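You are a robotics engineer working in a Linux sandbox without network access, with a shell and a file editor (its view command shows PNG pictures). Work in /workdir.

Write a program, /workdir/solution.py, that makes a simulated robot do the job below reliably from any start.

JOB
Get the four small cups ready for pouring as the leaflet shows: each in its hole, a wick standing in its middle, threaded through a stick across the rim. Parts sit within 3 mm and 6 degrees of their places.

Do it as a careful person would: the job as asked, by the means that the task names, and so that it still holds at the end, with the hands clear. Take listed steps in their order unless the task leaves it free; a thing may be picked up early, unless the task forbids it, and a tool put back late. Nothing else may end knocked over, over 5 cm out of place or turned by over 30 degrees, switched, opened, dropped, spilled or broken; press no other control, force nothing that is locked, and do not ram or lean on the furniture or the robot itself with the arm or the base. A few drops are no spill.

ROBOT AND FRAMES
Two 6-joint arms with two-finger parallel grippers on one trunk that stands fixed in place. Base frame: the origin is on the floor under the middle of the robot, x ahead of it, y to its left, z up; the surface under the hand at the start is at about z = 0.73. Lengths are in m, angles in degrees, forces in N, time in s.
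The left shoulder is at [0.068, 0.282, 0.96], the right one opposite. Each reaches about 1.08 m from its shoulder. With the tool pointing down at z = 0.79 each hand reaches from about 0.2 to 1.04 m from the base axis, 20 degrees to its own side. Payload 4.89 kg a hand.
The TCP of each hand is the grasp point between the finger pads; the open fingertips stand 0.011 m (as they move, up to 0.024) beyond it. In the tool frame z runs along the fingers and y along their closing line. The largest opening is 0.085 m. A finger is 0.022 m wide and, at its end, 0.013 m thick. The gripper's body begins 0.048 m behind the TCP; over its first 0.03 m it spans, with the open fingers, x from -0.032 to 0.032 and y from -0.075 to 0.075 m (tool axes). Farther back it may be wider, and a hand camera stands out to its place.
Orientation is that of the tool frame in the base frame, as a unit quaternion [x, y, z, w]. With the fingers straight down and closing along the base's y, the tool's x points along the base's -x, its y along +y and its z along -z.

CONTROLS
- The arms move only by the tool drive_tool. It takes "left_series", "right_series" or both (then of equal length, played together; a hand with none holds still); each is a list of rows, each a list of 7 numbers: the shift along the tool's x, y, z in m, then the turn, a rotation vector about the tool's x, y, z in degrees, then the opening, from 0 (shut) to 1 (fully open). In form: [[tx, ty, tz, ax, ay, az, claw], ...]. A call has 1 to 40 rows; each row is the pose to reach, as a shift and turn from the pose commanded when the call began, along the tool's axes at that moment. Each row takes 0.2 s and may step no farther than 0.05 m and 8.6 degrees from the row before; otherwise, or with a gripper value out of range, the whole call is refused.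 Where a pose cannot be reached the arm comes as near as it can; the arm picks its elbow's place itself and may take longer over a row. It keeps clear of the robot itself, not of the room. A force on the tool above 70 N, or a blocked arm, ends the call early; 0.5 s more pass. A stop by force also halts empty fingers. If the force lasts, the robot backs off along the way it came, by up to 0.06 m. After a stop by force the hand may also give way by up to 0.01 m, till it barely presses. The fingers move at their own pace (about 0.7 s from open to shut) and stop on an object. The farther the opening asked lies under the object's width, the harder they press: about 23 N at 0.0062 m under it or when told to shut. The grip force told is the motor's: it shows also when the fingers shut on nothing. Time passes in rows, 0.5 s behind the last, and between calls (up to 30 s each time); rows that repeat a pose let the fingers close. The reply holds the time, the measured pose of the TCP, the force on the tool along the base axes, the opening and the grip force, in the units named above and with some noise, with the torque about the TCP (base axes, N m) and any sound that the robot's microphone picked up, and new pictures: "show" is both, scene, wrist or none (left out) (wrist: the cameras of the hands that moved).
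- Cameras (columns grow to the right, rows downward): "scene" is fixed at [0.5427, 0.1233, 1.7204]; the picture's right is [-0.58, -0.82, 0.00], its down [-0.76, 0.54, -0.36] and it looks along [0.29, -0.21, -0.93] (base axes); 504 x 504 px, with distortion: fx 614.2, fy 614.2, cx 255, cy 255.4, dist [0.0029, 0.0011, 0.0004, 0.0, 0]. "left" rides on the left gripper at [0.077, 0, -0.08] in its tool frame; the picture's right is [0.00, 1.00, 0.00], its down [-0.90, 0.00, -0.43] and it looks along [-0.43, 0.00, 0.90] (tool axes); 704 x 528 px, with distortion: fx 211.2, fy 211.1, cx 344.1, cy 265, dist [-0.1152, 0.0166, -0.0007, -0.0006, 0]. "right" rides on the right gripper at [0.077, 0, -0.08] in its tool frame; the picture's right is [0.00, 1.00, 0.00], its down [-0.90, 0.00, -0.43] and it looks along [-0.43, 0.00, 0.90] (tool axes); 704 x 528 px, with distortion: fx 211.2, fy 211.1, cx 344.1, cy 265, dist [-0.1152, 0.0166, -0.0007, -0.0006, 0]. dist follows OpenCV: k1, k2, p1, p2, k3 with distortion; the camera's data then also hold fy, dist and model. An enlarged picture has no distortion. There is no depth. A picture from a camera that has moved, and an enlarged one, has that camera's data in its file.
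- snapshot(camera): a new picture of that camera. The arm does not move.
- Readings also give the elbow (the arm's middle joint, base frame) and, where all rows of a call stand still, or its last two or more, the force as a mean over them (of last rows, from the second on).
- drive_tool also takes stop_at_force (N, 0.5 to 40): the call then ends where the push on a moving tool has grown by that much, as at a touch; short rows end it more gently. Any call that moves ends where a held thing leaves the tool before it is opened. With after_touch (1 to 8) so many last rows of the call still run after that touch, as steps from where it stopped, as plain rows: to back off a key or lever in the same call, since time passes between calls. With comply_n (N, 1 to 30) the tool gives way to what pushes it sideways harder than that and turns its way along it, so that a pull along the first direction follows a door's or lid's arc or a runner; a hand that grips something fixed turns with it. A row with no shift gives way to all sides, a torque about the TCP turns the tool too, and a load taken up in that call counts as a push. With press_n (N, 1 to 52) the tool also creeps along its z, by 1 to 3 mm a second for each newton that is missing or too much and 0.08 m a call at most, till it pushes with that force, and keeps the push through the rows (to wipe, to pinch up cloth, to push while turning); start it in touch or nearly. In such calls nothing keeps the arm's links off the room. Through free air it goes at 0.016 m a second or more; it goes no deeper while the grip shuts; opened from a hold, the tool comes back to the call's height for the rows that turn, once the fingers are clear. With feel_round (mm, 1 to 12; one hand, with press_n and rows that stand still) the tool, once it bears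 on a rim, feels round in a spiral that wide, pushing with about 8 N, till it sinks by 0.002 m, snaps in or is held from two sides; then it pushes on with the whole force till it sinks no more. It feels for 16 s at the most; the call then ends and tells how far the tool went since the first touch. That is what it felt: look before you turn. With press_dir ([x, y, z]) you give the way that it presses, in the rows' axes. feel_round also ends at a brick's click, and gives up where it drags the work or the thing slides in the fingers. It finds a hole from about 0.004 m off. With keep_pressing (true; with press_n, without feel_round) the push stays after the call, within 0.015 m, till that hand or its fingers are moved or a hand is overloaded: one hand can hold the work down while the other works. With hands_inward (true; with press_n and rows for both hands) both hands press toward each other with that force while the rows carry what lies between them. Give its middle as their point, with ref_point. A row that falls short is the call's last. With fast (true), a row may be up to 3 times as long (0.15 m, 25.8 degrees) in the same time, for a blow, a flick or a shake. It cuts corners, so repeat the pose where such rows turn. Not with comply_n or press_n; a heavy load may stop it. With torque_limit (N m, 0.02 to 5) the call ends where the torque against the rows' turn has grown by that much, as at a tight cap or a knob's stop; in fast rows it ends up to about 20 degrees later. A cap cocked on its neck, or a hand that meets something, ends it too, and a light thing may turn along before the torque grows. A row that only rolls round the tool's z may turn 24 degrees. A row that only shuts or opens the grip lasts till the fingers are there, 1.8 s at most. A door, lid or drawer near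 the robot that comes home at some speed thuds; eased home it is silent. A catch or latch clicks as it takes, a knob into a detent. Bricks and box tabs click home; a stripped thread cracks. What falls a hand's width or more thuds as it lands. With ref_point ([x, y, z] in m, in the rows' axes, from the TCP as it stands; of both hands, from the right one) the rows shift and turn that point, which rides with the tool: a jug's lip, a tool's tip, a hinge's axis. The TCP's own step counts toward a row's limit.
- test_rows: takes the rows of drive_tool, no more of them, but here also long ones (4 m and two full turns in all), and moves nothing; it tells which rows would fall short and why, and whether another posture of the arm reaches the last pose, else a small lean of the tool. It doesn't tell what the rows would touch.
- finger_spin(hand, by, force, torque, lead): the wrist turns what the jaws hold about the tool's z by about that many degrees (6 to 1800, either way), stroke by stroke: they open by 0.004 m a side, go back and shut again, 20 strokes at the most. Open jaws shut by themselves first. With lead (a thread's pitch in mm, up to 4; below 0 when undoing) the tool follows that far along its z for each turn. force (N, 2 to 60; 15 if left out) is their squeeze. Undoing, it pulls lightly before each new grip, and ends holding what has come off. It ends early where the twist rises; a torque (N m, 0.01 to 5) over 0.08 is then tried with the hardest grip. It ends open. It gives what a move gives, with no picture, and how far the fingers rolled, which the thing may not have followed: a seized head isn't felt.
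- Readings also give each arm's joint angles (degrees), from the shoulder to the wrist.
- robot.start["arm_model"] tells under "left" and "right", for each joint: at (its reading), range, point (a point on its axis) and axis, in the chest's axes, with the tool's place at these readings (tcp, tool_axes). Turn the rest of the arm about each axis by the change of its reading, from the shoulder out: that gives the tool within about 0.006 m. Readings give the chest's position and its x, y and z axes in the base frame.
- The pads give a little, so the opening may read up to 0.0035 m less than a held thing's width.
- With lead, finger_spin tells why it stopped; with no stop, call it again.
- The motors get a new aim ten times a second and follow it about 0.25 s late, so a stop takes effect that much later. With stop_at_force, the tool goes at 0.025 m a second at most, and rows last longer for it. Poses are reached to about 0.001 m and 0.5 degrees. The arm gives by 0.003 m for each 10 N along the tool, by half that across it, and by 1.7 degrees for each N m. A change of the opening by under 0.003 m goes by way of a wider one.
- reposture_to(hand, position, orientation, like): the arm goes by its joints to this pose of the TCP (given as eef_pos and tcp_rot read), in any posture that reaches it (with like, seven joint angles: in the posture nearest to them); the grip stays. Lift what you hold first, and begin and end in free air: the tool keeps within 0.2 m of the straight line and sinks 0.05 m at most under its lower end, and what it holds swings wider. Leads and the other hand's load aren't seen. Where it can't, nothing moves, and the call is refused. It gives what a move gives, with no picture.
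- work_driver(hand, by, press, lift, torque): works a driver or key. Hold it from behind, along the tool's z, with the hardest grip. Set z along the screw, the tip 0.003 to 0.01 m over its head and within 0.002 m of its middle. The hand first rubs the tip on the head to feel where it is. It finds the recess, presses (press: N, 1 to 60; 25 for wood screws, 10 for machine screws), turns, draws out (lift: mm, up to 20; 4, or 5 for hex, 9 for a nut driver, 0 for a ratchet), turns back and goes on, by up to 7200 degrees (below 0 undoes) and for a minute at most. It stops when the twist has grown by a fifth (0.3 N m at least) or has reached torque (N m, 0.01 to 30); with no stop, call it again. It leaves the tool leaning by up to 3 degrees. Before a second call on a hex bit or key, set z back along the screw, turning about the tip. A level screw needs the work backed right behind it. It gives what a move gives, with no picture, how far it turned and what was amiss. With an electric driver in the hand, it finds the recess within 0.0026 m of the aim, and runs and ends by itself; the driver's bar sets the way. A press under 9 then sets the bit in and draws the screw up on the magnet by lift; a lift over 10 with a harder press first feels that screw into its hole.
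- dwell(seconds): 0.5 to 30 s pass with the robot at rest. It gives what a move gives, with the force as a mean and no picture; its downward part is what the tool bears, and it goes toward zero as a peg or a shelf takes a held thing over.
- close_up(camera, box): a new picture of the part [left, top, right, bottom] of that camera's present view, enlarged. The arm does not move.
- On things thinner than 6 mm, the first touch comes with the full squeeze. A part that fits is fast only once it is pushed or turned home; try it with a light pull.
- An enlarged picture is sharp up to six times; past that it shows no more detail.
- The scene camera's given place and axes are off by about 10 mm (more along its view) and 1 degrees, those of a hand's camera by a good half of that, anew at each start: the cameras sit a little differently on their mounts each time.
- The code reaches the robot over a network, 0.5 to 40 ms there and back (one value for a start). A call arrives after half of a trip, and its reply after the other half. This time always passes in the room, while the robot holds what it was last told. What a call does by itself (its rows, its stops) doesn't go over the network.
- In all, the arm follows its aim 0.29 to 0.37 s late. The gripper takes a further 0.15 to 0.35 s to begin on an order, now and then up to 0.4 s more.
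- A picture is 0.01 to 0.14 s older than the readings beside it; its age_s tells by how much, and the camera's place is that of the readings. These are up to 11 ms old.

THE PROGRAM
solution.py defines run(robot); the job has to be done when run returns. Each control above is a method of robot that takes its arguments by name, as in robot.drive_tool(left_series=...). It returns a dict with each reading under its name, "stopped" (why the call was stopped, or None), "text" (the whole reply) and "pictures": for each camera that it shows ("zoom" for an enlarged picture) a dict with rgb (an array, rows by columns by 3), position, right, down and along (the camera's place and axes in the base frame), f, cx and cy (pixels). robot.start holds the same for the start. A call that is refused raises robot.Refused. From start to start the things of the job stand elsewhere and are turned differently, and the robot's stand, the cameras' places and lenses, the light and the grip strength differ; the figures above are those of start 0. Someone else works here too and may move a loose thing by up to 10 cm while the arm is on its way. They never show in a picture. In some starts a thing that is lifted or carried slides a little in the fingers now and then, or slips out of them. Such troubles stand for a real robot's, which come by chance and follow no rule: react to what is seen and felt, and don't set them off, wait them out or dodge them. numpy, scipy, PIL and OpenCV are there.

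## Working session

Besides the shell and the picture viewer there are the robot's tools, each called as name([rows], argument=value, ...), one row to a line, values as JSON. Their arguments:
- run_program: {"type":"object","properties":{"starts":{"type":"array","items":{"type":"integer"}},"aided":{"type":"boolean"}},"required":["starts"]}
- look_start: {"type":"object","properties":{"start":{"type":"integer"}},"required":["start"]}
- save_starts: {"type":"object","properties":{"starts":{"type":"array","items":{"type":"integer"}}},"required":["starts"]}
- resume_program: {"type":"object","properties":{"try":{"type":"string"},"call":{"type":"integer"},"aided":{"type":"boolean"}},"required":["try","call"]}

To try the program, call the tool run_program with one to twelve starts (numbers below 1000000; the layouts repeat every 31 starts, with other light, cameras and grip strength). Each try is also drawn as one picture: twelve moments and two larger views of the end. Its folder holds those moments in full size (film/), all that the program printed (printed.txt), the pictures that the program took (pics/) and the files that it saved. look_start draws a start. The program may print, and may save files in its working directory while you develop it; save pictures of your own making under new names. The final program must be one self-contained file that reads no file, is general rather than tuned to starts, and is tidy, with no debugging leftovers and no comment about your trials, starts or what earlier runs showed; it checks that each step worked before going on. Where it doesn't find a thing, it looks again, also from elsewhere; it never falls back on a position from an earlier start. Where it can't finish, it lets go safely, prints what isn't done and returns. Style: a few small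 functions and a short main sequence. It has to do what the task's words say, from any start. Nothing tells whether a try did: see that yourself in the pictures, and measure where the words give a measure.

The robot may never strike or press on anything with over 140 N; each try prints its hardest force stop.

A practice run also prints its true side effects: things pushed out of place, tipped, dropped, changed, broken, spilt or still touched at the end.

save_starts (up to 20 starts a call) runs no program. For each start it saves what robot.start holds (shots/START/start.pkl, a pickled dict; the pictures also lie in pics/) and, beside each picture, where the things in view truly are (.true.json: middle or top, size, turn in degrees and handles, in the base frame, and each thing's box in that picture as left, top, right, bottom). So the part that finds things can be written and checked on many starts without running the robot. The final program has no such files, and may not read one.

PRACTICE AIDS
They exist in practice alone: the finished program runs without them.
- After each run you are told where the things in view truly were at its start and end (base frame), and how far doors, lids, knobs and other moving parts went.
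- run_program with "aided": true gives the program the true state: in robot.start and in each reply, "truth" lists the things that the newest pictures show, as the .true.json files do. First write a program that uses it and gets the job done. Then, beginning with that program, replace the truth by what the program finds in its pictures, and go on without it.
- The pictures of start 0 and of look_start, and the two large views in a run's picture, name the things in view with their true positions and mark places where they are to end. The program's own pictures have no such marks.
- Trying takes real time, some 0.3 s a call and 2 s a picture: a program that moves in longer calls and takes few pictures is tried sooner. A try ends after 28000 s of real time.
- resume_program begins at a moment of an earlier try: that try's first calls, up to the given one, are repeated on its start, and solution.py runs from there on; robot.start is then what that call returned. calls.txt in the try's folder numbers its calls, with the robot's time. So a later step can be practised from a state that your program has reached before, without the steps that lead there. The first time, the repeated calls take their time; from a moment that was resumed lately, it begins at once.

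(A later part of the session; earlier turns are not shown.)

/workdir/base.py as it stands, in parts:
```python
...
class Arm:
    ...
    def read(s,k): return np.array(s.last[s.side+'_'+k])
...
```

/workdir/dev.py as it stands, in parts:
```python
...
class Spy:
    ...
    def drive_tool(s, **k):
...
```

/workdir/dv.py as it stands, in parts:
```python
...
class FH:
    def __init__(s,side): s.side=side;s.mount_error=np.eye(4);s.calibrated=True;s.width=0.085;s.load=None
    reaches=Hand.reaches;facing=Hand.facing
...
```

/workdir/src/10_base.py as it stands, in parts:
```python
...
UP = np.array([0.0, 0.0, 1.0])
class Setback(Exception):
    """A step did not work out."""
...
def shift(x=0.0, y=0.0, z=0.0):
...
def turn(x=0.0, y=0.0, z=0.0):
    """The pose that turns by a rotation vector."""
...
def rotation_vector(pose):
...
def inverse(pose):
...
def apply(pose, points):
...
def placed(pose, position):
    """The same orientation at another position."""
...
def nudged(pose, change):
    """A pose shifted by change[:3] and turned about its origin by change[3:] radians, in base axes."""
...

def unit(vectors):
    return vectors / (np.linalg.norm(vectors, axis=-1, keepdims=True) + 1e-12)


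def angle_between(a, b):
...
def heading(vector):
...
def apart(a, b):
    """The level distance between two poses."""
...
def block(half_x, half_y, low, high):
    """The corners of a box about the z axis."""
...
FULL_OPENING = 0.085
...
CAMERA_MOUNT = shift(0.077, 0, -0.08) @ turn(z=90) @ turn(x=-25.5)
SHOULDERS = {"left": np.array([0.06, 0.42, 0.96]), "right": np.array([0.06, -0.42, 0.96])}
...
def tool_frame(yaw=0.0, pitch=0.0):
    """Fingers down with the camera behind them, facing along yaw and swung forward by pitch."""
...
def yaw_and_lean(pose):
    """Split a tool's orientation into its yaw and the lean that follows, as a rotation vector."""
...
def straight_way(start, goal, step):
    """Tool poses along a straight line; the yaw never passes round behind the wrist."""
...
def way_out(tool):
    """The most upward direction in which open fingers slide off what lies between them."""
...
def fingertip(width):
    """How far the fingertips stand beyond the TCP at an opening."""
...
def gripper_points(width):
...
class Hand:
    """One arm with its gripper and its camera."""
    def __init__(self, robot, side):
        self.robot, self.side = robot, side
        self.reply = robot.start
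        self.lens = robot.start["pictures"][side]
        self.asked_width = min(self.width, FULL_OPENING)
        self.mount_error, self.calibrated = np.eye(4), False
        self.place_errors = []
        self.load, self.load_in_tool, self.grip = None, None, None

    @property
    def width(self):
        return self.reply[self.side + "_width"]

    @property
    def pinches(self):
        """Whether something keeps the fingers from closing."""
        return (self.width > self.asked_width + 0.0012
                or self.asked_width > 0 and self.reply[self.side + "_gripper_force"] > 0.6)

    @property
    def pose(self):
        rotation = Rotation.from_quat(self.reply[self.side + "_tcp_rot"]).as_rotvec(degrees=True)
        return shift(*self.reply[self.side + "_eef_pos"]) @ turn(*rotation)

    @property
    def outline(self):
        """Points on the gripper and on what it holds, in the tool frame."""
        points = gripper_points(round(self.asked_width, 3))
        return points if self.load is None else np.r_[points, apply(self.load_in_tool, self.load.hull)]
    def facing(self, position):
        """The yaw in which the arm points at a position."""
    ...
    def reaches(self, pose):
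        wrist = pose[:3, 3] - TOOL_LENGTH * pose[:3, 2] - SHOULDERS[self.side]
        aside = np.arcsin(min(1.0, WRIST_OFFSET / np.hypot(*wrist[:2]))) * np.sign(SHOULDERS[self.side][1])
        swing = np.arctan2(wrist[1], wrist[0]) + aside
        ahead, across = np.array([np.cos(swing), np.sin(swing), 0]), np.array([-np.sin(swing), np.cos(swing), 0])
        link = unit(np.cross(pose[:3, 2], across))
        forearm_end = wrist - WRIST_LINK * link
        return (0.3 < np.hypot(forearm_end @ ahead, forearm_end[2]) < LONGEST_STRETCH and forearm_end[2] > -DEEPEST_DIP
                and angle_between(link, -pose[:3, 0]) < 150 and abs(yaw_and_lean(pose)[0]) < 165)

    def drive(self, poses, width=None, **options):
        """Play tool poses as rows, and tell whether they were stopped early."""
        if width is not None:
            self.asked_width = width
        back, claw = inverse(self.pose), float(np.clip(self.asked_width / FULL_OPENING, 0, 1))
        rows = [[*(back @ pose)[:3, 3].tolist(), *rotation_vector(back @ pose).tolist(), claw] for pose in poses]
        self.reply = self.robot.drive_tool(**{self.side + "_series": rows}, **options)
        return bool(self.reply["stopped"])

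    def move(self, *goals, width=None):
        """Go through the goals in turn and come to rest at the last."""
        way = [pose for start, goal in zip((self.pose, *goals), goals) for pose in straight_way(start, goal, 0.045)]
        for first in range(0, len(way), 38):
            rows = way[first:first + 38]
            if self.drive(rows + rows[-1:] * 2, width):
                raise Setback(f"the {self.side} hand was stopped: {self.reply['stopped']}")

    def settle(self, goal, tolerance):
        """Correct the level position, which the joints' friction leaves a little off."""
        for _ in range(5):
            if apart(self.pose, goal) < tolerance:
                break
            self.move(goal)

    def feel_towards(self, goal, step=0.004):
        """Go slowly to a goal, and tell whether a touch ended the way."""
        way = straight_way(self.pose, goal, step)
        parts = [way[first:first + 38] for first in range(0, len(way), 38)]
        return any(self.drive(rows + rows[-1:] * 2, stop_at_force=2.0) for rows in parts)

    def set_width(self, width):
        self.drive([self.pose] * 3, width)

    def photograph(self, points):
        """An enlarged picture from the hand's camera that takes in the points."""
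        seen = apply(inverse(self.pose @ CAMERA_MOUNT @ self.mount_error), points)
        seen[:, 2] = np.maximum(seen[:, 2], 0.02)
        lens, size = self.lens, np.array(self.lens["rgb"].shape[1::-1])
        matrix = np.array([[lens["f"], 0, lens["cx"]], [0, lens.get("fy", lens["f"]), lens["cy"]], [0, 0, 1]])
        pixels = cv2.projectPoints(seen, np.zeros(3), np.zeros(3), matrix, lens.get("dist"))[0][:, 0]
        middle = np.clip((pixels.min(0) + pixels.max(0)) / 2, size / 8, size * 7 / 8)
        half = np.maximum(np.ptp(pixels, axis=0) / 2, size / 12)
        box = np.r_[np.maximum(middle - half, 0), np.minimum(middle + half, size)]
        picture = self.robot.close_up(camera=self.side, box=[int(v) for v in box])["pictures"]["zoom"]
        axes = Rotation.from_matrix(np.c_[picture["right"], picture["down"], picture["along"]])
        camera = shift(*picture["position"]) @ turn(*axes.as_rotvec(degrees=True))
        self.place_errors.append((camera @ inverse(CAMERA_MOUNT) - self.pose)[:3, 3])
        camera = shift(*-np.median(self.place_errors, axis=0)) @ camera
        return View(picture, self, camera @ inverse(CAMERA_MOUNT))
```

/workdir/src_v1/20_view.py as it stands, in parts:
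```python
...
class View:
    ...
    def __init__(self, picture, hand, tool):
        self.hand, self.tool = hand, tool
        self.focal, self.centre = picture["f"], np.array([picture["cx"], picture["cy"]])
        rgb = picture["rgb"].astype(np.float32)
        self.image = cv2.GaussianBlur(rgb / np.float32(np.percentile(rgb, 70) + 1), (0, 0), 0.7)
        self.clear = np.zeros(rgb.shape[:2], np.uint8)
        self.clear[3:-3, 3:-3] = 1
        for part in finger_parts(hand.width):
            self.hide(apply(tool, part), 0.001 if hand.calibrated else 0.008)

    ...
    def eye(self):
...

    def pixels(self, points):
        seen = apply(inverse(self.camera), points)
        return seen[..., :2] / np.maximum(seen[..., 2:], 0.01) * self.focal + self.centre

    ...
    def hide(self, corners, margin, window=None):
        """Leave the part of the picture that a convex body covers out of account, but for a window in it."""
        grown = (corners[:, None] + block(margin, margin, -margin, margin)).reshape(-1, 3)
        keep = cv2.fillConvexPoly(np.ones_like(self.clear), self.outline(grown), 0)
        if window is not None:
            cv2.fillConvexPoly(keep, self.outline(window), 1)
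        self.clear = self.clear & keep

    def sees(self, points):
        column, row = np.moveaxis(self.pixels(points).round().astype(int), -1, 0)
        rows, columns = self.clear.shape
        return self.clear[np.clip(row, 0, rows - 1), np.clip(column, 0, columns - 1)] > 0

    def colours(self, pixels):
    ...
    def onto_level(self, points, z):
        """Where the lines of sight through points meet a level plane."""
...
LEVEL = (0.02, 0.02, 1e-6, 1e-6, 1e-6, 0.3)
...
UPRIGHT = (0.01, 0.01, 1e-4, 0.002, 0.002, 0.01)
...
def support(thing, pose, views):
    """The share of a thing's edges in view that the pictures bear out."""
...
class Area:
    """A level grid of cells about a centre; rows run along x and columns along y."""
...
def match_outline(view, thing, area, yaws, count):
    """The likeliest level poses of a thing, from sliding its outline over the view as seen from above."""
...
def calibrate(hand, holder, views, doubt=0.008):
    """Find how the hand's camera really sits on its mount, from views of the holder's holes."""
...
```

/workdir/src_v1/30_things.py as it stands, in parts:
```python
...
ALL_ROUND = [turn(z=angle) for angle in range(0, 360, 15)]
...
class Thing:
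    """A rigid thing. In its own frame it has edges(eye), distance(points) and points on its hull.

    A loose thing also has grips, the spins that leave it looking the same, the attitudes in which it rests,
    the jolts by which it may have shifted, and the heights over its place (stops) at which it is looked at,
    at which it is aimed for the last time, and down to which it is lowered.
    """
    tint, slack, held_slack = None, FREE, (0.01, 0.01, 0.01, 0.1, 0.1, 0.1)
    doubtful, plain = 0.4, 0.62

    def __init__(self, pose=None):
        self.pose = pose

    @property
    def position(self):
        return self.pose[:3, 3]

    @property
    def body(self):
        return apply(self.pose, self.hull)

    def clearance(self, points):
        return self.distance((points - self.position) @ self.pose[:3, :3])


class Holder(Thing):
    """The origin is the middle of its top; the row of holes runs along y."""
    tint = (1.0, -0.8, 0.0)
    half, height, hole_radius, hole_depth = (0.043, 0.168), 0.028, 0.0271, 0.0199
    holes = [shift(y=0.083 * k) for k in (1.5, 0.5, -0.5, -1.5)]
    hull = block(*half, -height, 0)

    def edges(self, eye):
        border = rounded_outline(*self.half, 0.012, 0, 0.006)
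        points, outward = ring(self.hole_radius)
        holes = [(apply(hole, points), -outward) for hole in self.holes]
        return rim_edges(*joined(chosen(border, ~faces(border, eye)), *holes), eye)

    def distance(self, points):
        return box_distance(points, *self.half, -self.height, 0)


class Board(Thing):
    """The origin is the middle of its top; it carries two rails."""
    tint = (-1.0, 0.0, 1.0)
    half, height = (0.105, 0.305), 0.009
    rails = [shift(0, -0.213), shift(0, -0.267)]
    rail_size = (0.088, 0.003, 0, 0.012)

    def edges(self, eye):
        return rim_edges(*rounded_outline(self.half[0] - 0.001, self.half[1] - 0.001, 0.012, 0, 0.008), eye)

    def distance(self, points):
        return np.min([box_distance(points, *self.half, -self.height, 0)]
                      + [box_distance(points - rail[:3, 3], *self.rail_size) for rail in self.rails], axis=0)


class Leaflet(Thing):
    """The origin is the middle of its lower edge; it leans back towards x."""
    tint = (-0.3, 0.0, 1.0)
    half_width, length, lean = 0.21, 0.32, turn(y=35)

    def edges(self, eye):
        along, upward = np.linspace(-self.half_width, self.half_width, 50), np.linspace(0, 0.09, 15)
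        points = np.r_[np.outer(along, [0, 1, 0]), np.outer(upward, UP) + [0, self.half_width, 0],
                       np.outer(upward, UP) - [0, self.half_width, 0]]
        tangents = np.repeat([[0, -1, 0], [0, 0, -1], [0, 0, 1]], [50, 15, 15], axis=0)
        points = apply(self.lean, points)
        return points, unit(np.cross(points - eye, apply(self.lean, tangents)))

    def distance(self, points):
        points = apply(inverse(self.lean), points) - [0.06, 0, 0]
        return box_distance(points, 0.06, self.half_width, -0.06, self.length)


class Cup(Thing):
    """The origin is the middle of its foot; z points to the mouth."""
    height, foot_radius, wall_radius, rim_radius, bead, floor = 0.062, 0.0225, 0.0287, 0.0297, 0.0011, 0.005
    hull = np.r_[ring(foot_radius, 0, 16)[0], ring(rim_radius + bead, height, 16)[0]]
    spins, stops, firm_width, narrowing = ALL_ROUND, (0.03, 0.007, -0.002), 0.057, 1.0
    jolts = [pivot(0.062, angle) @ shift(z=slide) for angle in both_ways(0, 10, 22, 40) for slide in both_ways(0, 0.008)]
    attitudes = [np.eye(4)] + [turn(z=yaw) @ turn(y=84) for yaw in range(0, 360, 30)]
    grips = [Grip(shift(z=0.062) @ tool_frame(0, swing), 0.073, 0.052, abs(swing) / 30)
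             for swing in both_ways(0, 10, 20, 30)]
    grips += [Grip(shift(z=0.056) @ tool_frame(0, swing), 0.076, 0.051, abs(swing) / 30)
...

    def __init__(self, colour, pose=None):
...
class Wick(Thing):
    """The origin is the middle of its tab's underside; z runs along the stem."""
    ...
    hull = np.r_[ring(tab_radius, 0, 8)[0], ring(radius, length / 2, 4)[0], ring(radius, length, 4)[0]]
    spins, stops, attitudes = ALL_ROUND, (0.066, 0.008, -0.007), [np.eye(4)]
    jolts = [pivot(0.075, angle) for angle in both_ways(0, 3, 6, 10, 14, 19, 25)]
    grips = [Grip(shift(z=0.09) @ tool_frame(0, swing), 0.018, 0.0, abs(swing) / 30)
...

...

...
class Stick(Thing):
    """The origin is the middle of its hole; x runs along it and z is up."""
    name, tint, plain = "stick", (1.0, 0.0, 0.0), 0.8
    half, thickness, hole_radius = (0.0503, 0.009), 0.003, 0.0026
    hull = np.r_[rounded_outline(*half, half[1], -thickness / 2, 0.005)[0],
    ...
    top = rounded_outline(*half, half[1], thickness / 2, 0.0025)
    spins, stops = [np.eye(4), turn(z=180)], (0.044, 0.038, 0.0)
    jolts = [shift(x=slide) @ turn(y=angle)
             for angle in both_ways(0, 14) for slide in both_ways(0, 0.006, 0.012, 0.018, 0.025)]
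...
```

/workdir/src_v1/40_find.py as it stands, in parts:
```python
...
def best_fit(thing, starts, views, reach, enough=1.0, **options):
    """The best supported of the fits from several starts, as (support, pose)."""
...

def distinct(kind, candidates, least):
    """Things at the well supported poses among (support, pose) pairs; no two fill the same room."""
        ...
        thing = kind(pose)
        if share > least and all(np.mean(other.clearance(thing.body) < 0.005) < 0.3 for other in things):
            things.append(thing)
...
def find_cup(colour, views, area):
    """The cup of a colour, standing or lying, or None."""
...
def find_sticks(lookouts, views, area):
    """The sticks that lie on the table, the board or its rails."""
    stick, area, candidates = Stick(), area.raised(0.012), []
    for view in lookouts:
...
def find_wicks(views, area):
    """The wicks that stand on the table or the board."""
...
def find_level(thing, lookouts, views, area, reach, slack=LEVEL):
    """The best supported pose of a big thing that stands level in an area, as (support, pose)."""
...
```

```bash
cd /workdir && python3 - <<'E'
import re
def sub(path, old, new):
    s=open(path).read()
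    assert s.count(old)==1,(path,old,s.count(old))
    open(path,'w').write(s.replace(old,new))
B='src/10_base.py'
sub(B,'''def unit(vectors):''','''def difference(pose, other):
    """The change that nudges another pose into a pose."""
    return np.r_[(pose - other)[:3, 3], np.radians(rotation_vector(pose @ inverse(other)))]


def unit(vectors):''')
sub(B,'''        self.reply = robot.start
''','''        self.reply = robot.start
        self.commanded = self.pose
''')
s=open(B).read()
a=s.index('    def drive(self');b=s.index('    def photograph')
s=s[:a]+'''    def drive(self, poses, width=None, **options):
        """Play tool poses as rows, and tell whether they were stopped early.

        Rows count from the commanded pose. The joints' friction leaves each reading a little off it, so its
        estimate follows the readings only in part, unless the arm has set it anew.
        """
        if width is not None:
            self.asked_width = width
        back, claw = inverse(self.commanded), float(np.clip(self.asked_width / FULL_OPENING, 0, 1))
        rows = [[*(back @ pose)[:3, 3].tolist(), *rotation_vector(back @ pose).tolist(), claw] for pose in poses]
        try:
            self.reply = self.robot.drive_tool(**{self.side + "_series": rows}, **options)
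        except self.robot.Refused as refusal:
            raise Setback(f"a move of the {self.side} hand was refused: {refusal}") from None
        miss = difference(self.pose, poses[-1])
        anew = self.reply["stopped"] or "press_n" in options or np.linalg.norm(miss[:3]) > 0.004
        self.commanded = self.pose if anew else nudged(poses[-1], miss / 4)
        return bool(self.reply["stopped"])

    def follow(self, goals, step, width=None, **options):
        """Go through the goals in turn and come to rest at the last; tell whether a stop came first."""
        legs = zip((self.commanded, *goals), goals)
        way = [pose for start, goal in legs for pose in straight_way(start, goal, step)]
        parts = [way[first:first + 38] for first in range(0, len(way), 38)]
        return any(self.drive(rows + rows[-1:] * 2, width, **options) for rows in parts)

    def move(self, *goals, width=None):
        if self.follow(goals, 0.045, width):
            raise Setback(f"the {self.side} hand was stopped: {self.reply['stopped']}")

    def feel_towards(self, goal, step=0.004):
        """Go slowly to a goal, and tell whether a touch ended the way."""
        return self.follow([goal], step, stop_at_force=2.0)

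    def settle(self, goal, point, tolerance):
        """Come down to a goal afresh until a point that rides on the tool is well over its place."""
        for _ in range(6):
            if apart(self.pose @ point, goal @ point) < tolerance:
                break
            self.move(shift(z=0.002) @ goal, goal)

    def set_width(self, width):
        self.drive([self.commanded] * 3, width)

'''+s[b:]
open(B,'w').write(s)

V='src/20_view.py'
sub(V,'''        self.clear = np.zeros(rgb.shape[:2], np.uint8)
        self.clear[3:-3, 3:-3] = 1
''','''        self.hidden_below = np.full(rgb.shape[:2], np.inf, np.float32)
        self.hidden_below[3:-3, 3:-3] = 0
''')
sub(V,'''    def pixels(self, points):''','''    @property
    def clear(self):
        return np.uint8(self.hidden_below == 0)

    def pixels(self, points):''')
sub(V,'''        """Leave the part of the picture that a convex body covers out of account, but for a window in it."""''','''        """Leave out of account what a convex body covers below its top, but for a window in it."""''')
sub(V,'''        keep = cv2.fillConvexPoly(np.ones_like(self.clear), self.outline(grown), 0)
        if window is not None:
            cv2.fillConvexPoly(keep, self.outline(window), 1)
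        self.clear = self.clear & keep
''','''        cover = cv2.fillConvexPoly(np.zeros_like(self.hidden_below), self.outline(grown), corners[:, 2].max())
        if window is not None:
            cv2.fillConvexPoly(cover, self.outline(window), 0)
        self.hidden_below = np.maximum(self.hidden_below, cover)
''')
sub(V,'''        column, row = np.moveaxis(self.pixels(points).round().astype(int), -1, 0)
        rows, columns = self.clear.shape
        return self.clear[np.clip(row, 0, rows - 1), np.clip(column, 0, columns - 1)] > 0
''','''        column, row = np.clip(self.pixels(points).round(), 0, np.array(self.image.shape[1::-1]) - 1).astype(int).T
        return points[:, 2] > self.hidden_below[row, column]
''')

T='src/30_things.py'
sub(T,'''    doubtful, plain = 0.4, 0.62

    def __init__(self, pose=None):
        self.pose = pose
''','''    doubtful, plain, jolts = 0.4, 0.62, [np.eye(4)]

    def __init__(self, pose=None):
        self.pose, self.examined = pose, False
''')
sub(T,'''    def clearance(self, points):
        return self.distance((points - self.position) @ self.pose[:3, :3])
''','''    @property
    def middle(self):
        return self.body.mean(axis=0)

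    def clearance(self, points):
        return self.distance((points - self.position) @ self.pose[:3, :3])

    def overlaps(self, points):
        """Whether it shares any ground with the hull of some points, as seen from above."""
        hulls = [cv2.convexHull(np.float32(1000 * corners[:, :2])) for corners in (self.body, points)]
        return cv2.intersectConvexConvex(*hulls)[0] > 0
''')
sub(T,'''    tint = (1.0, -0.8, 0.0)
''','''    name, tint, slack = "holder", (1.0, -0.8, 0.0), LEVEL
''')
sub(T,'''    tint = (-1.0, 0.0, 1.0)
''','''    name, tint = "board", (-1.0, 0.0, 1.0)
''')
sub(T,'''    tint = (-0.3, 0.0, 1.0)
''','''    name, tint = "leaflet", (-0.3, 0.0, 1.0)
''')
sub(T,'''    spins, stops, firm_width, narrowing = ALL_ROUND, (0.03, 0.007, -0.002), 0.057, 1.0
''','''    spins, stops, tolerance = ALL_ROUND, (0.03, 0.005, -0.003), 0.0018
    firm_width, narrowing = 0.057, 1.0
''')
sub(T,'''    spins, stops, attitudes = ALL_ROUND, (0.066, 0.008, -0.007), [np.eye(4)]
''','''    spins, stops, tolerance, attitudes = ALL_ROUND, (0.066, 0.004, -0.007), 0.0018, [np.eye(4)]
''')
sub(T,'''    name, tint, plain = "stick", (1.0, 0.0, 0.0), 0.8
''','''    name, plain = "stick", 0.75
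''')
sub(T,'''    spins, stops = [np.eye(4), turn(z=180)], (0.044, 0.038, 0.0)
''','''    spins, stops, tolerance = [np.eye(4), turn(z=180)], (0.046, 0.037, 0.0), 0.0024
''')
open(T,'a').write('''

class LitStick(Stick):
    """A stick that lies in the light, and so is paler than what is round it."""
    tint = (1.0, 0.0, 0.0)
''')
F='src/40_find.py'
sub(F,'stick, area, candidates = Stick(),','stick, area, candidates = LitStick(),')
E
cat > src/50_bench.py <<'E'


# ---------------------------------------------------------------- the bench

KINDS = (Cup, Wick, Stick)
CUP_ORDER = ("orange", "green", "blue", "yellow")
SURFACE_AT_START = 0.73
FREE_AIR = 0.127


class Bench:
    """What is known of the table and the things on it. A station holds the things that are settled at one hole."""

    def __init__(self, robot):
        self.hands = [Hand(robot, side) for side in ("left", "right")]
        self.holder, self.board, self.leaflet = Holder(), Board(), Leaflet()
        self.loose, self.stations = [], [{} for _ in CUP_ORDER]
        self.at_work = None

    @property
    def table(self):
        return SURFACE_AT_START if self.holder.pose is None else self.holder.position[2] - Holder.height - Board.height

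    @property
    def things(self):
        return self.loose + [thing for station in self.stations for thing in station.values()]

    def lacking(self, kind):
        """The stations that still lack a kind of thing."""
        return [index for index, station in enumerate(self.stations) if kind not in station]

    def place_for(self, kind, index):
        """Where a kind of thing belongs at a station, given what stands there already."""
        seat, station = self.holder.pose @ Holder.holes[index] @ shift(z=-Holder.hole_depth), self.stations[index]
        if kind is Cup:
            return seat
        if kind is Wick:
            return placed(seat, np.r_[(station[Cup].position + seat[:3, 3])[:2] / 2, seat[2, 3] + Cup.floor])
        tip = apply(station[Wick].pose, Wick.length * UP)
        return placed(seat, np.r_[tip[:2], seat[2, 3] + Cup.height + Stick.thickness / 2])

    def over_ground(self, points):
        return min(points[:, 2].min() - self.table, self.board.clearance(points).min())

    def room(self, tool, width, spared):
        """How much room the gripper has at a pose and on its way out of it. Fingertips may graze the ground."""
        points = apply(tool, gripper_points(width))
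        ground = min(self.over_ground(points + 0.004 * UP), 0.004 + 4 * self.over_ground(points))
        swept = (points + np.outer([0, 0.012, 0.03, 0.06], way_out(tool))[:, None]).reshape(-1, 3)
        swept = swept[swept[:, 2] < self.table + FREE_AIR]
        near = [thing for thing in self.things if thing not in spared and apart(thing.pose, tool) < 0.2]
        return min(ground, self.leaflet.clearance(points).min() - 0.004,
                   *(thing.clearance(swept).min(initial=1.0) for thing in [self.holder, *near]))

    def raised(self, tool, outline, direction=None):
        """A tool pose drawn back until an outline that rides on it hangs in the free air above all things."""
        direction = way_out(tool) if direction is None else direction
        lack = self.table + FREE_AIR - (outline @ tool[2, :3] + tool[2, 3]).min()
        return shift(*direction * max(lack, 0) / direction[2]) @ tool

    def leaflet_gap(self, hand, tool):
        return 1.0 if self.leaflet.pose is None else self.leaflet.clearance(apply(tool, hand.outline)).min()

    def withdraw(self, hand, direction=None):
        """Take a hand up into the free air, gently at first."""
        direction = way_out(hand.commanded) if direction is None else direction
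        top = self.raised(hand.commanded, hand.outline, direction)
        way = straight_way(hand.commanded, top, 0.008)
        hand.move(*way[:6], top)

    def travel(self, hand, goal, width=None):
        """Take a hand through the free air to a pose, once the other hand is out of the way."""
        if self.at_work not in (None, hand):
            self.park(self.at_work)
        self.at_work, start = hand, self.raised(hand.commanded, hand.outline)
        way = [self.raised(pose, hand.outline, UP) for pose in straight_way(start, goal, 0.038)]
        way = [shift(x=-1.3 * max(0.015 - self.leaflet_gap(hand, pose), 0)) @ pose for pose in way[:-1]]
        hand.move(start, *way, goal, width=width)

    def park(self, hand):
        self.at_work = None
        self.travel(hand, shift(0.5, 0, 0.06) @ placed(tool_frame(), SHOULDERS[hand.side]))
        self.at_work = None

    def go_and_look(self, hand, target, distance, points, yaw=0.0, pitch=0.0):
        """A view of points from a pose that shows a target clear of the fingers, swung forward as need be."""
        for swing in np.arange(pitch, 50, 4):
            tool = tool_frame(yaw, swing)
            sight = (tool @ turn(y=-12))[:3, 2]
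            tool = placed(tool, target - distance * sight - (tool @ CAMERA_MOUNT)[:3, 3])
            tool = self.raised(tool, hand.outline, -sight)
            if hand.reaches(tool) and self.leaflet_gap(hand, tool) > 0.015:
                self.travel(hand, tool)
                return hand.photograph(points)
        raise Setback(f"the {hand.side} hand finds no place to look from")

    def screened(self, view, thing):
        """The view without what other things hide of a thing."""
        view = copy.copy(view)
        if view.hand.load not in (None, thing):
            view.hide(apply(view.tool @ view.hand.load_in_tool, view.hand.load.hull), 0.002)
        for other in self.things:
            if isinstance(other, Wick) or other is thing:
                continue
            if isinstance(other, Stick):
                view.hide(other.body - 0.003 * UP, 0.002)
            elif other.clearance(thing.middle[None])[0] < 0:
                view.hide(other.body, 0.0005, other.mouth)
            elif thing is self.holder or (np.linalg.norm(other.middle - view.eye)
                                          < np.linalg.norm(thing.middle - view.eye)):
                view.hide(other.body, 0.001)
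        return view


# ---------------------------------------------------------------- looking round

def find_holder(bench):
    """Look for the holder from where the hands are, and then from elsewhere."""
    area = Area((0.75, 0, SURFACE_AT_START + Board.height + Holder.height), (0.3, 0.5), 0.002)
    for attempt, hand in enumerate(bench.hands * 3):
        if attempt >= 2:
            bench.travel(hand, shift(0.62, hand.sign * (0.3 - 0.05 * attempt), 1.05) @ tool_frame())
        view = hand.photograph(area.centre + block(0.2, 0.35, 0, 0))
        starts = match_outline(view, bench.holder, area, np.arange(-90, 90, 3), 3)
        share, pose = best_fit(bench.holder, starts, [view], 0.006, slack=(0.02, 0.02, 0.02, 0.03, 0.03, 0.3))
        if share > 0.3:
            bench.holder.pose = shift(*view.onto_level(pose[:3, 3], area.centre[2])) @ turn(z=heading(pose[:3, 0]))
            return
    raise Setback("the holder was not found")


def calibrate_camera(bench, hand):
    """Calibrate a hand's camera on the holder, seen from several sides."""
    holder, target = bench.holder, bench.holder.position + [0, hand.sign * 0.04, 0]
    frame = target + block(0.06, 0.15, 0, 0)
    views = [bench.go_and_look(hand, target, distance, frame, hand.sign * yaw, pitch)
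             for distance, yaw, pitch in ((0.22, -60, 10), (0.22, 0, 30), (0.22, 45, -10), (0.33, 0, 0))]
    holder.pose = calibrate(hand, holder, views)
    hand.calibrated = support(holder, holder.pose, views) > 0.4
    if not hand.calibrated:
        raise Setback(f"the {hand.side} camera could not be calibrated")


def sweep(bench, hand, offset):
    """Views of the hand's half of the table, from above and slanting ones."""
    middle, views = np.r_[bench.holder.position[:2] + np.multiply(offset, [1, hand.sign]), bench.table], {}
    for name, ahead, pitch, order in (("above", 0.06, 0, 1), ("slanting", 0.16, 26, -1)):
        targets = [middle + [ahead, hand.sign * aside, 0] for aside in (0.05, 0.2, 0.35)[::order]]
        views[name] = [bench.go_and_look(hand, target, 0.31, target + block(0.19, 0.2, 0, 0), 0, pitch)
                       for target in targets]
    return views


def take_stock(bench, sweeps):
    """Find the board and the leaflet in the sweeps of both hands, and add the loose things not yet known."""
    above, slanting = ([view for views in sweeps for view in views[name]] for name in ("above", "slanting"))
    views = above + slanting
    area = Area(np.r_[bench.holder.position[:2] + [0.06, 0], bench.table], (0.29, 0.58), 0.001)
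    for thing, lookouts, rise in ((bench.board, above[::3], Board.height), (bench.leaflet, slanting[2::3], 0.003)):
        if thing.pose is None:
            share, pose = find_level(thing, lookouts, views, area.raised(rise), 0.004)
            thing.pose = pose if share > 0.25 else None
    known = [thing.colour for thing in bench.things if isinstance(thing, Cup)]
    found = [find_cup(colour, views, area) for colour in CUP_ORDER if colour not in known]
    found += [wick for wick in find_wicks(views, area) if not bench.holder.overlaps(wick.body)]
    for thing in filter(None, found + find_sticks(above, views, area)):
        if not any(coincide(thing, other) for other in bench.things):
            bench.loose.append(thing)


def survey(bench):
    """Find all loose things anew and check the stations; look again from elsewhere while something is missing."""
    bench.loose = []
    for offset in ((0, 0), (-0.13, 0.03), (0.03, 0.09)):
        hands = sorted(bench.hands, key=lambda hand: hand is not bench.at_work)
        take_stock(bench, [sweep(bench, hand, offset) for hand in hands])
        if bench.board.pose is None or bench.leaflet.pose is None:
            continue
        for thing in bench.loose:
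            let_rest(bench, thing)
        for index, station in enumerate(bench.stations):
            if station:
                inspect(bench, bench.at_work, index)
        if len(bench.things) >= len(KINDS) * len(CUP_ORDER):
            return
    if bench.board.pose is None or bench.leaflet.pose is None:
        raise Setback("the board or the leaflet was not found")


def let_rest(bench, thing):
    """Take out of a measured pose the small tilt and gap that a thing at rest on the ground cannot have."""
    axis = thing.pose[:3, 2]
    if angle_between(axis, UP) < 3:
        thing.pose = shift(*thing.position) @ turn(z=heading(thing.pose[:3, 0]))
    elif thing.spins is ALL_ROUND:
        thing.pose = shift(*thing.position) @ turn(z=heading(axis)) @ turn(y=angle_between(axis, UP))
    gap = bench.over_ground(thing.body)
    if abs(gap) < 0.003:
        thing.pose = shift(z=-gap) @ thing.pose


def surroundings(points, margin):
    return (points[:, None] + block(margin, margin, 0, 0)).reshape(-1, 3)


def look_closely(bench, hand, points, yaw=None, pitch=8.0):
    """Two near views of some points, from their left and from their right."""
    middle = points.mean(axis=0)
    yaw = hand.facing(middle) if yaw is None else yaw
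    across = 0.04 * turn(z=yaw)[:3, 1]
    nearer = 1 if (hand.pose[:3, 3] - middle) @ across > 0 else -1
    return [bench.go_and_look(hand, middle + side * across, 0.19, surroundings(points, 0.02), yaw, pitch)
            for side in (nearer, -nearer)]


def relocate(bench, thing, views, slack=None, jolts=None):
    """Measure a thing that is about where it was believed to be, and tell whether it is there."""
    views, starts = [bench.screened(view, thing) for view in views], thing.pose @ np.array(jolts or thing.jolts)
    share, pose = best_fit(thing, starts, views, 0.003, thing.plain, slack=slack or thing.slack)
    if share > thing.doubtful:
        thing.pose = pose
    return share > thing.doubtful


def examine(bench, hand, thing):
    """Measure a loose thing from near by."""
    if not relocate(bench, thing, look_closely(bench, hand, thing.body)):
        raise Setback(f"the {thing.name} is not where it was")
    let_rest(bench, thing)
    thing.examined = True


def sits_right(bench, thing, index, tolerance):
    """Whether a measured thing is in its place at a station."""
    station, seat = bench.stations[index], bench.place_for(Cup, index)
    if KINDS.index(type(thing)) != len(station) or isinstance(thing, Cup) and thing.colour != CUP_ORDER[index]:
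        return False
    goal, middle = bench.place_for(type(thing), index), shift(*thing.middle)
    if isinstance(thing, Stick):
        skew = min(angle_between(thing.pose[:3, 0], sign * goal[:3, 0]) for sign in (1, -1))
    else:
        skew = angle_between(thing.pose[:3, 2], UP)
    return (skew < 4.5 and abs(thing.position[2] - goal[2, 3]) < 0.003
            and all(apart(middle, centre) < tolerance for centre in (seat, station.get(Cup, thing).pose)))


def inspect(bench, hand, index):
    """Measure all that is at a station. What sits right there is settled, and the rest is loose."""
    station, seat = bench.stations[index], bench.place_for(Cup, index)
    views = look_closely(bench, hand, apply(seat, block(0.035, 0.035, 0.02, 0.08)), pitch=0)
    if not relocate(bench, bench.holder, views):
        raise Setback("the holder is not where it was")
    settled = list(station.values())
    bench.loose += settled
    station.clear()
    for kind in KINDS:
        for thing in [thing for thing in bench.loose if isinstance(thing, kind) and apart(thing.pose, seat) < 0.04]:
            thing.examined = relocate(bench, thing, views)
            if thing.examined and sits_right(bench, thing, index, 0.0028 if thing in settled else thing.tolerance):
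                bench.loose.remove(thing)
                station[kind] = thing
E
cat > src/60_plan.py <<'E'


# ---------------------------------------------------------------- planning

Carry = namedtuple("Carry", "hand thing grip start goal station cost")
Drag = namedtuple("Drag", "hand thing start goal")
DRAG_OPENING = 0.04


def leeway(bench, hand, thing, pose, grip):
    """How much room a hand has when it holds a thing at a pose with a grip; none if that is out of its reach."""
    tool, outline = pose @ grip.tool, np.r_[gripper_points(grip.opening), apply(inverse(grip.tool), thing.hull)]
    if not (hand.reaches(tool) and hand.reaches(bench.raised(tool, outline))):
        return 0.0
    underlay = [other for other in bench.things if isinstance(thing, Stick) and isinstance(other, Cup)
                and apart(other.pose, pose) < 0.02 and pose[2, 3] > other.body[:, 2].max() - 0.002]
    return bench.room(tool, grip.opening, [thing, *underlay])


def stance(bench, hand, thing, pose, grip):
    """The best spin of a thing at a pose for a hand to hold it with a grip, as (cost, spun pose)."""
    options = []
    for spin in thing.spins:
        tool = pose @ spin @ grip.tool
        if tool[2, 2] < -0.5 and abs(tool[2, 1]) < 0.4:
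            options.append((abs(yaw_and_lean(tool)[0] - hand.facing(tool[:3, 3])) / 150, pose @ spin))
    best = np.inf, None
    for twist, spun in sorted(options, key=lambda option: option[0]):
        room = leeway(bench, hand, thing, spun, grip) if twist + 0.7 < best[0] else 0.0
        if room > 0.0008 and twist + 0.003 / room < best[0]:
            best = twist + 0.003 / room, spun
    return best


def direct_plan(bench, thing, goal, station=None, limit=9.0):
    """The cheapest way to carry a thing to a goal in one grip, or None."""
    best = None
    for grip in sorted(thing.grips, key=lambda grip: grip.cost):
        for hand in bench.hands:
            if grip.cost + 1.5 < limit:
                start_cost, start = stance(bench, hand, thing, thing.pose, grip)
                goal_cost, end = stance(bench, hand, thing, goal, grip) if start is not None else (np.inf, None)
                if grip.cost + start_cost + goal_cost < limit:
                    limit = grip.cost + start_cost + goal_cost
                    best = Carry(hand, thing, grip, start, end, station, limit)
    return best


def is_free(bench, thing, pose, margin):
    """Whether a thing at a pose keeps a margin from the holder and from all other things."""
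    body = apply(pose, thing.hull)
    return all(other.clearance(body).min() > margin and not other.overlaps(body)
               for other in [bench.holder, *bench.things] if other is not thing)


def resting_places(bench, thing):
    """Free poses on the board, or on the table before it, in which a thing rests; upright and near ones first."""
    poses = []
    for (x, level), y in itertools.product(((0.055, 0), (-0.17, -Board.height)), np.arange(-0.15, 0.26, 0.08)):
        for attitude in thing.attitudes:
            hull = apply(attitude, thing.hull)
            offset = [x, y, level] - np.r_[hull.mean(axis=0)[:2], hull[:, 2].min()]
            poses.append(bench.board.pose @ shift(*offset) @ attitude)
    return sorted((pose for pose in poses if is_free(bench, thing, pose, 0.012)),
                  key=lambda pose: apart(pose, thing.pose) - pose[2, 2])


def holds_at(bench, thing, pose, count=8):
    """The best few ways for each hand to hold a thing at a pose, as (cost, hand, grip, spun pose)."""
    found = []
    for grip in sorted(thing.grips, key=lambda grip: grip.cost):
        for hand in bench.hands:
            if sum(option[1] is hand for option in found) < count:
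                cost, spun = stance(bench, hand, thing, pose, grip)
                found += [(grip.cost + cost, hand, grip, spun)] if spun is not None else []
    return sorted(found, key=lambda option: option[0])


def relay_plan(bench, thing, goal):
    """The cheapest way to put a thing down where a new grip can take it to the goal, or None."""
    firsts, seconds, best = holds_at(bench, thing, thing.pose), holds_at(bench, thing, goal), None
    for rest in resting_places(bench, thing) if firsts and seconds else []:
        onward = next((cost + more for cost, hand, grip, _ in seconds
                       for more in [stance(bench, hand, thing, rest, grip)[0]] if more < np.inf), np.inf)
        for cost, hand, grip, start in firsts:
            if cost + onward + 0.7 < (best.cost if best else np.inf):
                more, end = stance(bench, hand, thing, rest, grip)
                total = cost + more + onward + apart(rest, thing.pose) + apart(rest, goal)
                if total < (best.cost if best else np.inf):
                    best = Carry(hand, thing, grip, start, end, None, total)
    return best


def drag_plan(bench, stick):
    """A way to draw a stick aside under the fingertips to where it lies flat and can be gripped, or None."""
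    level = min(bench.table, bench.board.position[2], key=lambda z: abs(z - stick.body[:, 2].min()))
    flat = shift(*stick.position[:2], level + Stick.thickness / 2) @ turn(z=heading(stick.pose[:3, 0]))
    for length, angle in itertools.product((0.025, 0.045), (90, -90, 45, 135, -45, -135, 0, 180)):
        way = (flat @ turn(z=angle))[:3, 0]
        passed = [shift(*way * part, ) @ flat for part in np.arange(length, 0.008, -0.005)]
        if not all(bench.over_ground(apply(pose, Stick.hull) + 0.001 * UP) > 0 and is_free(bench, stick, pose, 0.002)
                   for pose in passed) or not holds_at(bench, stick, passed[0], 1):
            continue
        for lead, hand, yaw in itertools.product((0, 0.003, 0.006, 0.009), bench.hands[::-1], (90, -90)):
            start = shift(*way * lead + UP * (fingertip(DRAG_OPENING) + Stick.thickness / 2)) @ flat @ tool_frame(yaw)
            ends = start, shift(*way * length) @ start, bench.raised(start, gripper_points(DRAG_OPENING))
            if abs(yaw_and_lean(start)[0] - hand.facing(stick.position)) < 100 and all(
                    hand.reaches(tool) and bench.room(tool, DRAG_OPENING, [stick]) > 0.0015 for tool in ends):
                return Drag(hand, stick, *ends[:2])
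    return None


def clearing_plan(bench, thing):
    """A way to put a thing well aside, or None."""
    rests = [rest for rest in resting_places(bench, thing) if apart(rest, thing.pose) > 0.12 and rest[2, 2] > 0.9]
    return next(filter(None, (direct_plan(bench, thing, rest) for rest in rests[:6])), None)


def candidates(bench, kind):
    """The loose things of a kind, each with a station that it is meant for; one at a station stays there."""
    things = [thing for thing in bench.loose if isinstance(thing, kind)]
    if kind is Cup:
        return [(thing, CUP_ORDER.index(thing.colour)) for thing in things]
    places = {index: bench.place_for(kind, index) for index in bench.lacking(kind)}
    near = [(thing, index) for thing in things for index in places if apart(thing.pose, places[index]) < 0.03]
    farthest = max(places, key=lambda index: sum(apart(places[index], thing.pose) for thing in things))
    return near or [(thing, farthest) for thing in things]


def in_the_way(bench, thing, index):
    """The loose things that lie over a thing or at its place."""
    place = apply(bench.place_for(Cup, index), Cup.hull)
    return [other for other in bench.loose if other is not thing
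            and (other.overlaps(place) or other.overlaps(thing.body) and other.middle[2] > thing.middle[2])]


def next_plan(bench, kind):
    """The best next move towards placing the things of a kind, or None."""
    pairs = sorted(candidates(bench, kind), key=lambda pair: not pair[0].examined)
    free = [(thing, bench.place_for(kind, index), index) for thing, index in pairs
            if not in_the_way(bench, thing, index)]
    best = None
    for thing, goal, index in free:
        best = direct_plan(bench, thing, goal, index, best.cost - 0.4 if best else 9.0) or best
    blockers = [other for pair in pairs for other in in_the_way(bench, *pair)]
    blockers += [other for other in bench.loose for thing, _, _ in free if 0 < apart(other.pose, thing.pose) < 0.09]
    detours = itertools.chain((relay_plan(bench, thing, goal) for thing, goal, _ in free),
                              (drag_plan(bench, thing) for thing, _, _ in free if kind is Stick),
                              (clearing_plan(bench, other) for other in blockers))
    return best or next(filter(None, detours), None)
E
cat > src/70_do.py <<'E'


# ---------------------------------------------------------------- handling

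def approach(bench, hand, thing, tool, width):
    """Bring the fingers just short of a pose at a thing, and tell whether the thing has kept its place."""
    near, before = shift(*0.026 * way_out(tool)) @ tool, thing.body
    bench.travel(hand, bench.raised(tool, gripper_points(width)), width)
    if hand.feel_towards(near):
        raise Setback(f"the way to the {thing.name} is blocked")
    if not relocate(bench, thing, [hand.photograph(surroundings(before, 0.008))], LEVEL):
        raise Setback(f"the {thing.name} is not where it was")
    thing.examined = np.abs(thing.body - before).max() < 0.0025
    return thing.examined


def pick(bench, plan):
    """Grip a thing and lift it; tell whether it was still there to be gripped."""
    hand, thing, grip = plan.hand, plan.thing, plan.grip
    tool = plan.start @ grip.tool
    out = way_out(tool)
    if not approach(bench, hand, thing, tool, grip.opening):
        return False
    hand.settle(shift(*0.026 * out) @ tool, np.eye(4), 0.001)
    on_ground = bench.over_ground(apply(tool, hand.outline)) < 0.0015
    if hand.feel_towards(shift(*0.004 * out) @ tool) or (
            hand.feel_towards(shift(*-0.003 * on_ground * out) @ tool, 0.001) and hand.pose[2, 3] > tool[2, 3] + 0.003):
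        raise Setback(f"the fingers met something beside the {thing.name}")
    hand.set_width(grip.squeeze)
    if not hand.pinches:
        hand.set_width(grip.opening)
        raise Setback(f"the fingers missed the {thing.name}")
    in_tool = inverse(hand.pose) @ plan.start
    hand.load, hand.load_in_tool, hand.grip = thing, shift(y=-in_tool[1, 3]) @ in_tool, grip
    bench.loose.remove(thing)
    bench.withdraw(hand, UP if bench.holder.overlaps(thing.body) else out)
    return True


def check_load(bench, hand, points=np.zeros((0, 3))):
    """Measure how the held thing sits in the fingers, in a view that also takes in the points."""
    thing = hand.load
    thing.pose = hand.pose @ hand.load_in_tool
    if isinstance(thing, Cup):
        thing.narrowing = min(hand.width / thing.firm_width, 1.0)
    view = hand.photograph(np.r_[surroundings(thing.body, 0.008), points])
    if not (hand.pinches and relocate(bench, thing, [view], thing.held_slack)):
        raise Setback(f"the {thing.name} is not in the fingers as it was")
    hand.load_in_tool = inverse(view.tool) @ thing.pose
    hand.grip = hand.grip._replace(tool=inverse(hand.load_in_tool))
    return view


def aim(bench, hand, goal, index):
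    """Measure the held thing and, at a station, its place in one view; gives the tool's pose for the goal."""
    thing = hand.load
    if index is None or isinstance(thing, Stick):
        check_load(bench, hand)
    else:
        base = bench.stations[index].get(Cup, bench.holder)
        view = check_load(bench, hand, apply(bench.place_for(Cup, index), block(0.04, 0.05, 0.02, 0.02)))
        if not relocate(bench, base, [view], UPRIGHT):
            raise Setback(f"the {base.name} is not where it was")
        goal = placed(goal, bench.place_for(type(thing), index)[:3, 3])
    if leeway(bench, hand, thing, goal, hand.grip) <= 0 and not isinstance(thing, Stick):
        raise Setback(f"the {thing.name} has slid too far in the fingers")
    tool = goal @ hand.grip.tool
    if isinstance(thing, Stick):
        overhang = apply(goal, Stick.hull)[:, 2].min() - apply(tool, hand.outline)[:, 2].min()
        tool = shift(z=overhang + 0.0005) @ tool
    return tool


def put(bench, hand, goal, index=None):
    """Set the held thing down at a goal, which may be its place at a station."""
    thing = hand.load
    entry, last_stop, deepest = (shift(z=height) for height in thing.stops)
    check_load(bench, hand)
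    if isinstance(thing, Stick) and index is not None:
        wick, (yaw, lean) = bench.stations[index][Wick], yaw_and_lean(goal @ hand.grip.tool)
        if not relocate(bench, wick, look_closely(bench, hand, wick.body, yaw, max(-lean[1], 0))):
            raise Setback("a wick no longer stands in its cup")
        goal = placed(goal, bench.place_for(Stick, index)[:3, 3])
    tool = goal @ hand.grip.tool
    bench.travel(hand, bench.raised(entry @ tool, hand.outline, UP))
    for _ in range(4):
        if hand.feel_towards(entry @ tool):
            raise Setback(f"the way down for the {thing.name} is blocked")
        tool = aim(bench, hand, goal, index)
        if np.abs(rotation_vector(inverse(hand.pose) @ tool)).max() > 2 or apart(hand.pose, tool) > 0.003:
            continue
        if not hand.feel_towards(last_stop @ tool):
            hand.settle(last_stop @ tool, hand.load_in_tool, 0.0005)
            hand.feel_towards(deepest @ tool, 0.0015)
        if hand.pose[2, 3] < tool[2, 3] + 0.012:
            return release(bench, hand)
        hand.move(placed(hand.pose, np.r_[hand.pose[:2, 3], (entry @ tool)[2, 3]]))
    raise Setback(f"the {thing.name} does not go into its place")


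def release(bench, hand):
    thing, hand.load = hand.load, None
    thing.pose, thing.narrowing, thing.examined = hand.pose @ hand.load_in_tool, 1.0, False
    bench.loose.append(thing)
    hand.set_width(hand.grip.opening)
    bench.withdraw(hand)


def drag(bench, plan):
    """Press a stick down with the fingertips and draw it along."""
    hand, stick = plan.hand, plan.thing
    if approach(bench, hand, stick, plan.start, DRAG_OPENING):
        if not hand.feel_towards(shift(z=-0.004) @ plan.start, 0.002):
            raise Setback("the fingertips missed the stick")
        way = (plan.goal - plan.start)[:3, 3]
        hand.follow([shift(*way) @ hand.commanded], 0.0013, press_n=4.0)
        stick.pose = shift(*stick.position[:2] + way[:2], plan.start[2, 3] - fingertip(DRAG_OPENING)) @ turn(
            z=heading(stick.pose[:3, 0])) @ shift(z=-Stick.thickness / 2)
        stick.examined = False
    bench.withdraw(hand)


def let_go(bench):
    """Bring the hands into free air, after setting down in a free place what they hold."""
    for hand in bench.hands:
        bench.withdraw(hand, UP if hand.load else None)
        if hand.load is not None and hand.pinches:
            hand.load.pose = hand.pose @ hand.load_in_tool
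            for rest in resting_places(bench, hand.load):
                spun = stance(bench, hand, hand.load, rest, hand.grip)[1]
                if spun is not None:
                    bench.travel(hand, bench.raised(spun @ hand.grip.tool, hand.outline, UP))
                    hand.feel_towards(shift(z=-0.005) @ spun @ hand.grip.tool)
                    release(bench, hand)
                    break
        if hand.load is not None:
            hand.load = None
            hand.set_width(hand.grip.opening)


# ---------------------------------------------------------------- the job

def advance(bench, kind):
    """Make one move towards placing the things of a kind."""
    plan = next_plan(bench, kind)
    if plan is None:
        raise Setback(f"no {kind.__name__.lower()} is found that can be taken")
    if not plan.thing.examined:
        examine(bench, plan.hand, plan.thing)
    elif isinstance(plan, Drag):
        drag(bench, plan)
    elif pick(bench, plan):
        put(bench, plan.hand, plan.goal, plan.station)
        if plan.station is not None:
            inspect(bench, plan.hand, plan.station)


def work(bench):
    """Place all cups, then all wicks, then all sticks, until a last look finds every station right."""
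    setbacks, informed = 0, False
    for _ in range(90):
        try:
            if not informed:
                let_go(bench)
                survey(bench)
                informed = True
            if not bench.lacking(Stick):
                for index in range(len(CUP_ORDER)):
                    inspect(bench, bench.at_work, index)
            kind = next((kind for kind in KINDS if bench.lacking(kind)), None)
            if kind is None:
                return
            advance(bench, kind)
        except Setback as setback:
            setbacks, informed = setbacks + 1, False
            if setbacks > 3:
                raise
            print(f"Looking again: {setback}.")
    raise Setback("too many moves were needed")


def run(robot):
    bench = Bench(robot)
    try:
        find_holder(bench)
        bench.park(bench.hands[1])
        for hand in bench.hands:
            calibrate_camera(bench, hand)
        work(bench)
    except Setback as setback:
        print(f"Giving up: {setback}.")
        let_go(bench)
    for hand in bench.hands:
        bench.park(hand)
    for colour, station in zip(CUP_ORDER, bench.stations):
        for kind in KINDS:
            if kind not in station:
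                print(f"Not done: the {kind.__name__.lower()} at the {colour} cup's hole.")
E
python3 - <<'E'
def sub(path, old, new):
    s=open(path).read()
    assert s.count(old)==1,(path,old,s.count(old))
    open(path,'w').write(s.replace(old,new))
sub('src/10_base.py','''        self.robot, self.side = robot, side
''','''        self.robot, self.side, self.sign = robot, side, np.sign(SHOULDERS[side][1])
''')
sub('src/10_base.py','''* np.sign(SHOULDERS[self.side][1])
''','''* self.sign
''')
sub('src/40_find.py','''def distinct(kind''','''def coincide(thing, other):
    return type(thing) is type(other) and np.mean(other.clearance(thing.body) < 0.005) > 0.3


def distinct(kind''')
sub('src/40_find.py','''all(np.mean(other.clearance(thing.body) < 0.005) < 0.3 for other in things)''','''not any(coincide(thing, other) for other in things)''')
sub('src/60_plan.py','shift(*way * part, )','shift(*way * part)')
sub('dv.py','s.side=side;','s.side=side;s.sign=np.sign(SHOULDERS[side][1]);')
E
sed -n 1,30p tab.py; ls shots | head -50 | tr '\n' ' '; ls shots/0 shots/0/pics; grep -l next_plan t*.py
```

```text
import json,sys
for i in range(40):
    T={}
    for c in ['scene','left','right']:
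        for t in json.load(open(f'shots/{i}/pics/000_{c}.true.json'))['things']:
            T[(t['name'],tuple(t['centre']))]=t
    print('==',i)
    for n,s in [('polka dot cup holder','H'),('small paper cup','C'),('drilled craft stick','S'),('long wick','W')]:
        L=sorted([t for t in T.values() if t['name']==n],key=lambda t:-t['centre'][1])
        print(' ',s,' | '.join('%.3f %.3f %.3f y%d t%d'%(*t['centre'],t['yaw'],t['tilt']) for t in L))
    o=[t for t in T.values() if t['name'] not in('polka dot cup holder','small paper cup','drilled craft stick','long wick')]
    if o: print(o)
0 1 10 11 12 13 14 15 16 17 18 19 2 20 21 22 23 24 25 26 27 28 29 3 30 31 32 33 34 35 36 37 38 39 4 5 6 7 8 9 shots/0:
pics
start.pkl

shots/0/pics:
000_left.json
000_left.png
000_left.true.json
000_right.json
000_right.png
000_right.true.json
000_scene.json
000_scene.png
000_scene.true.json
```

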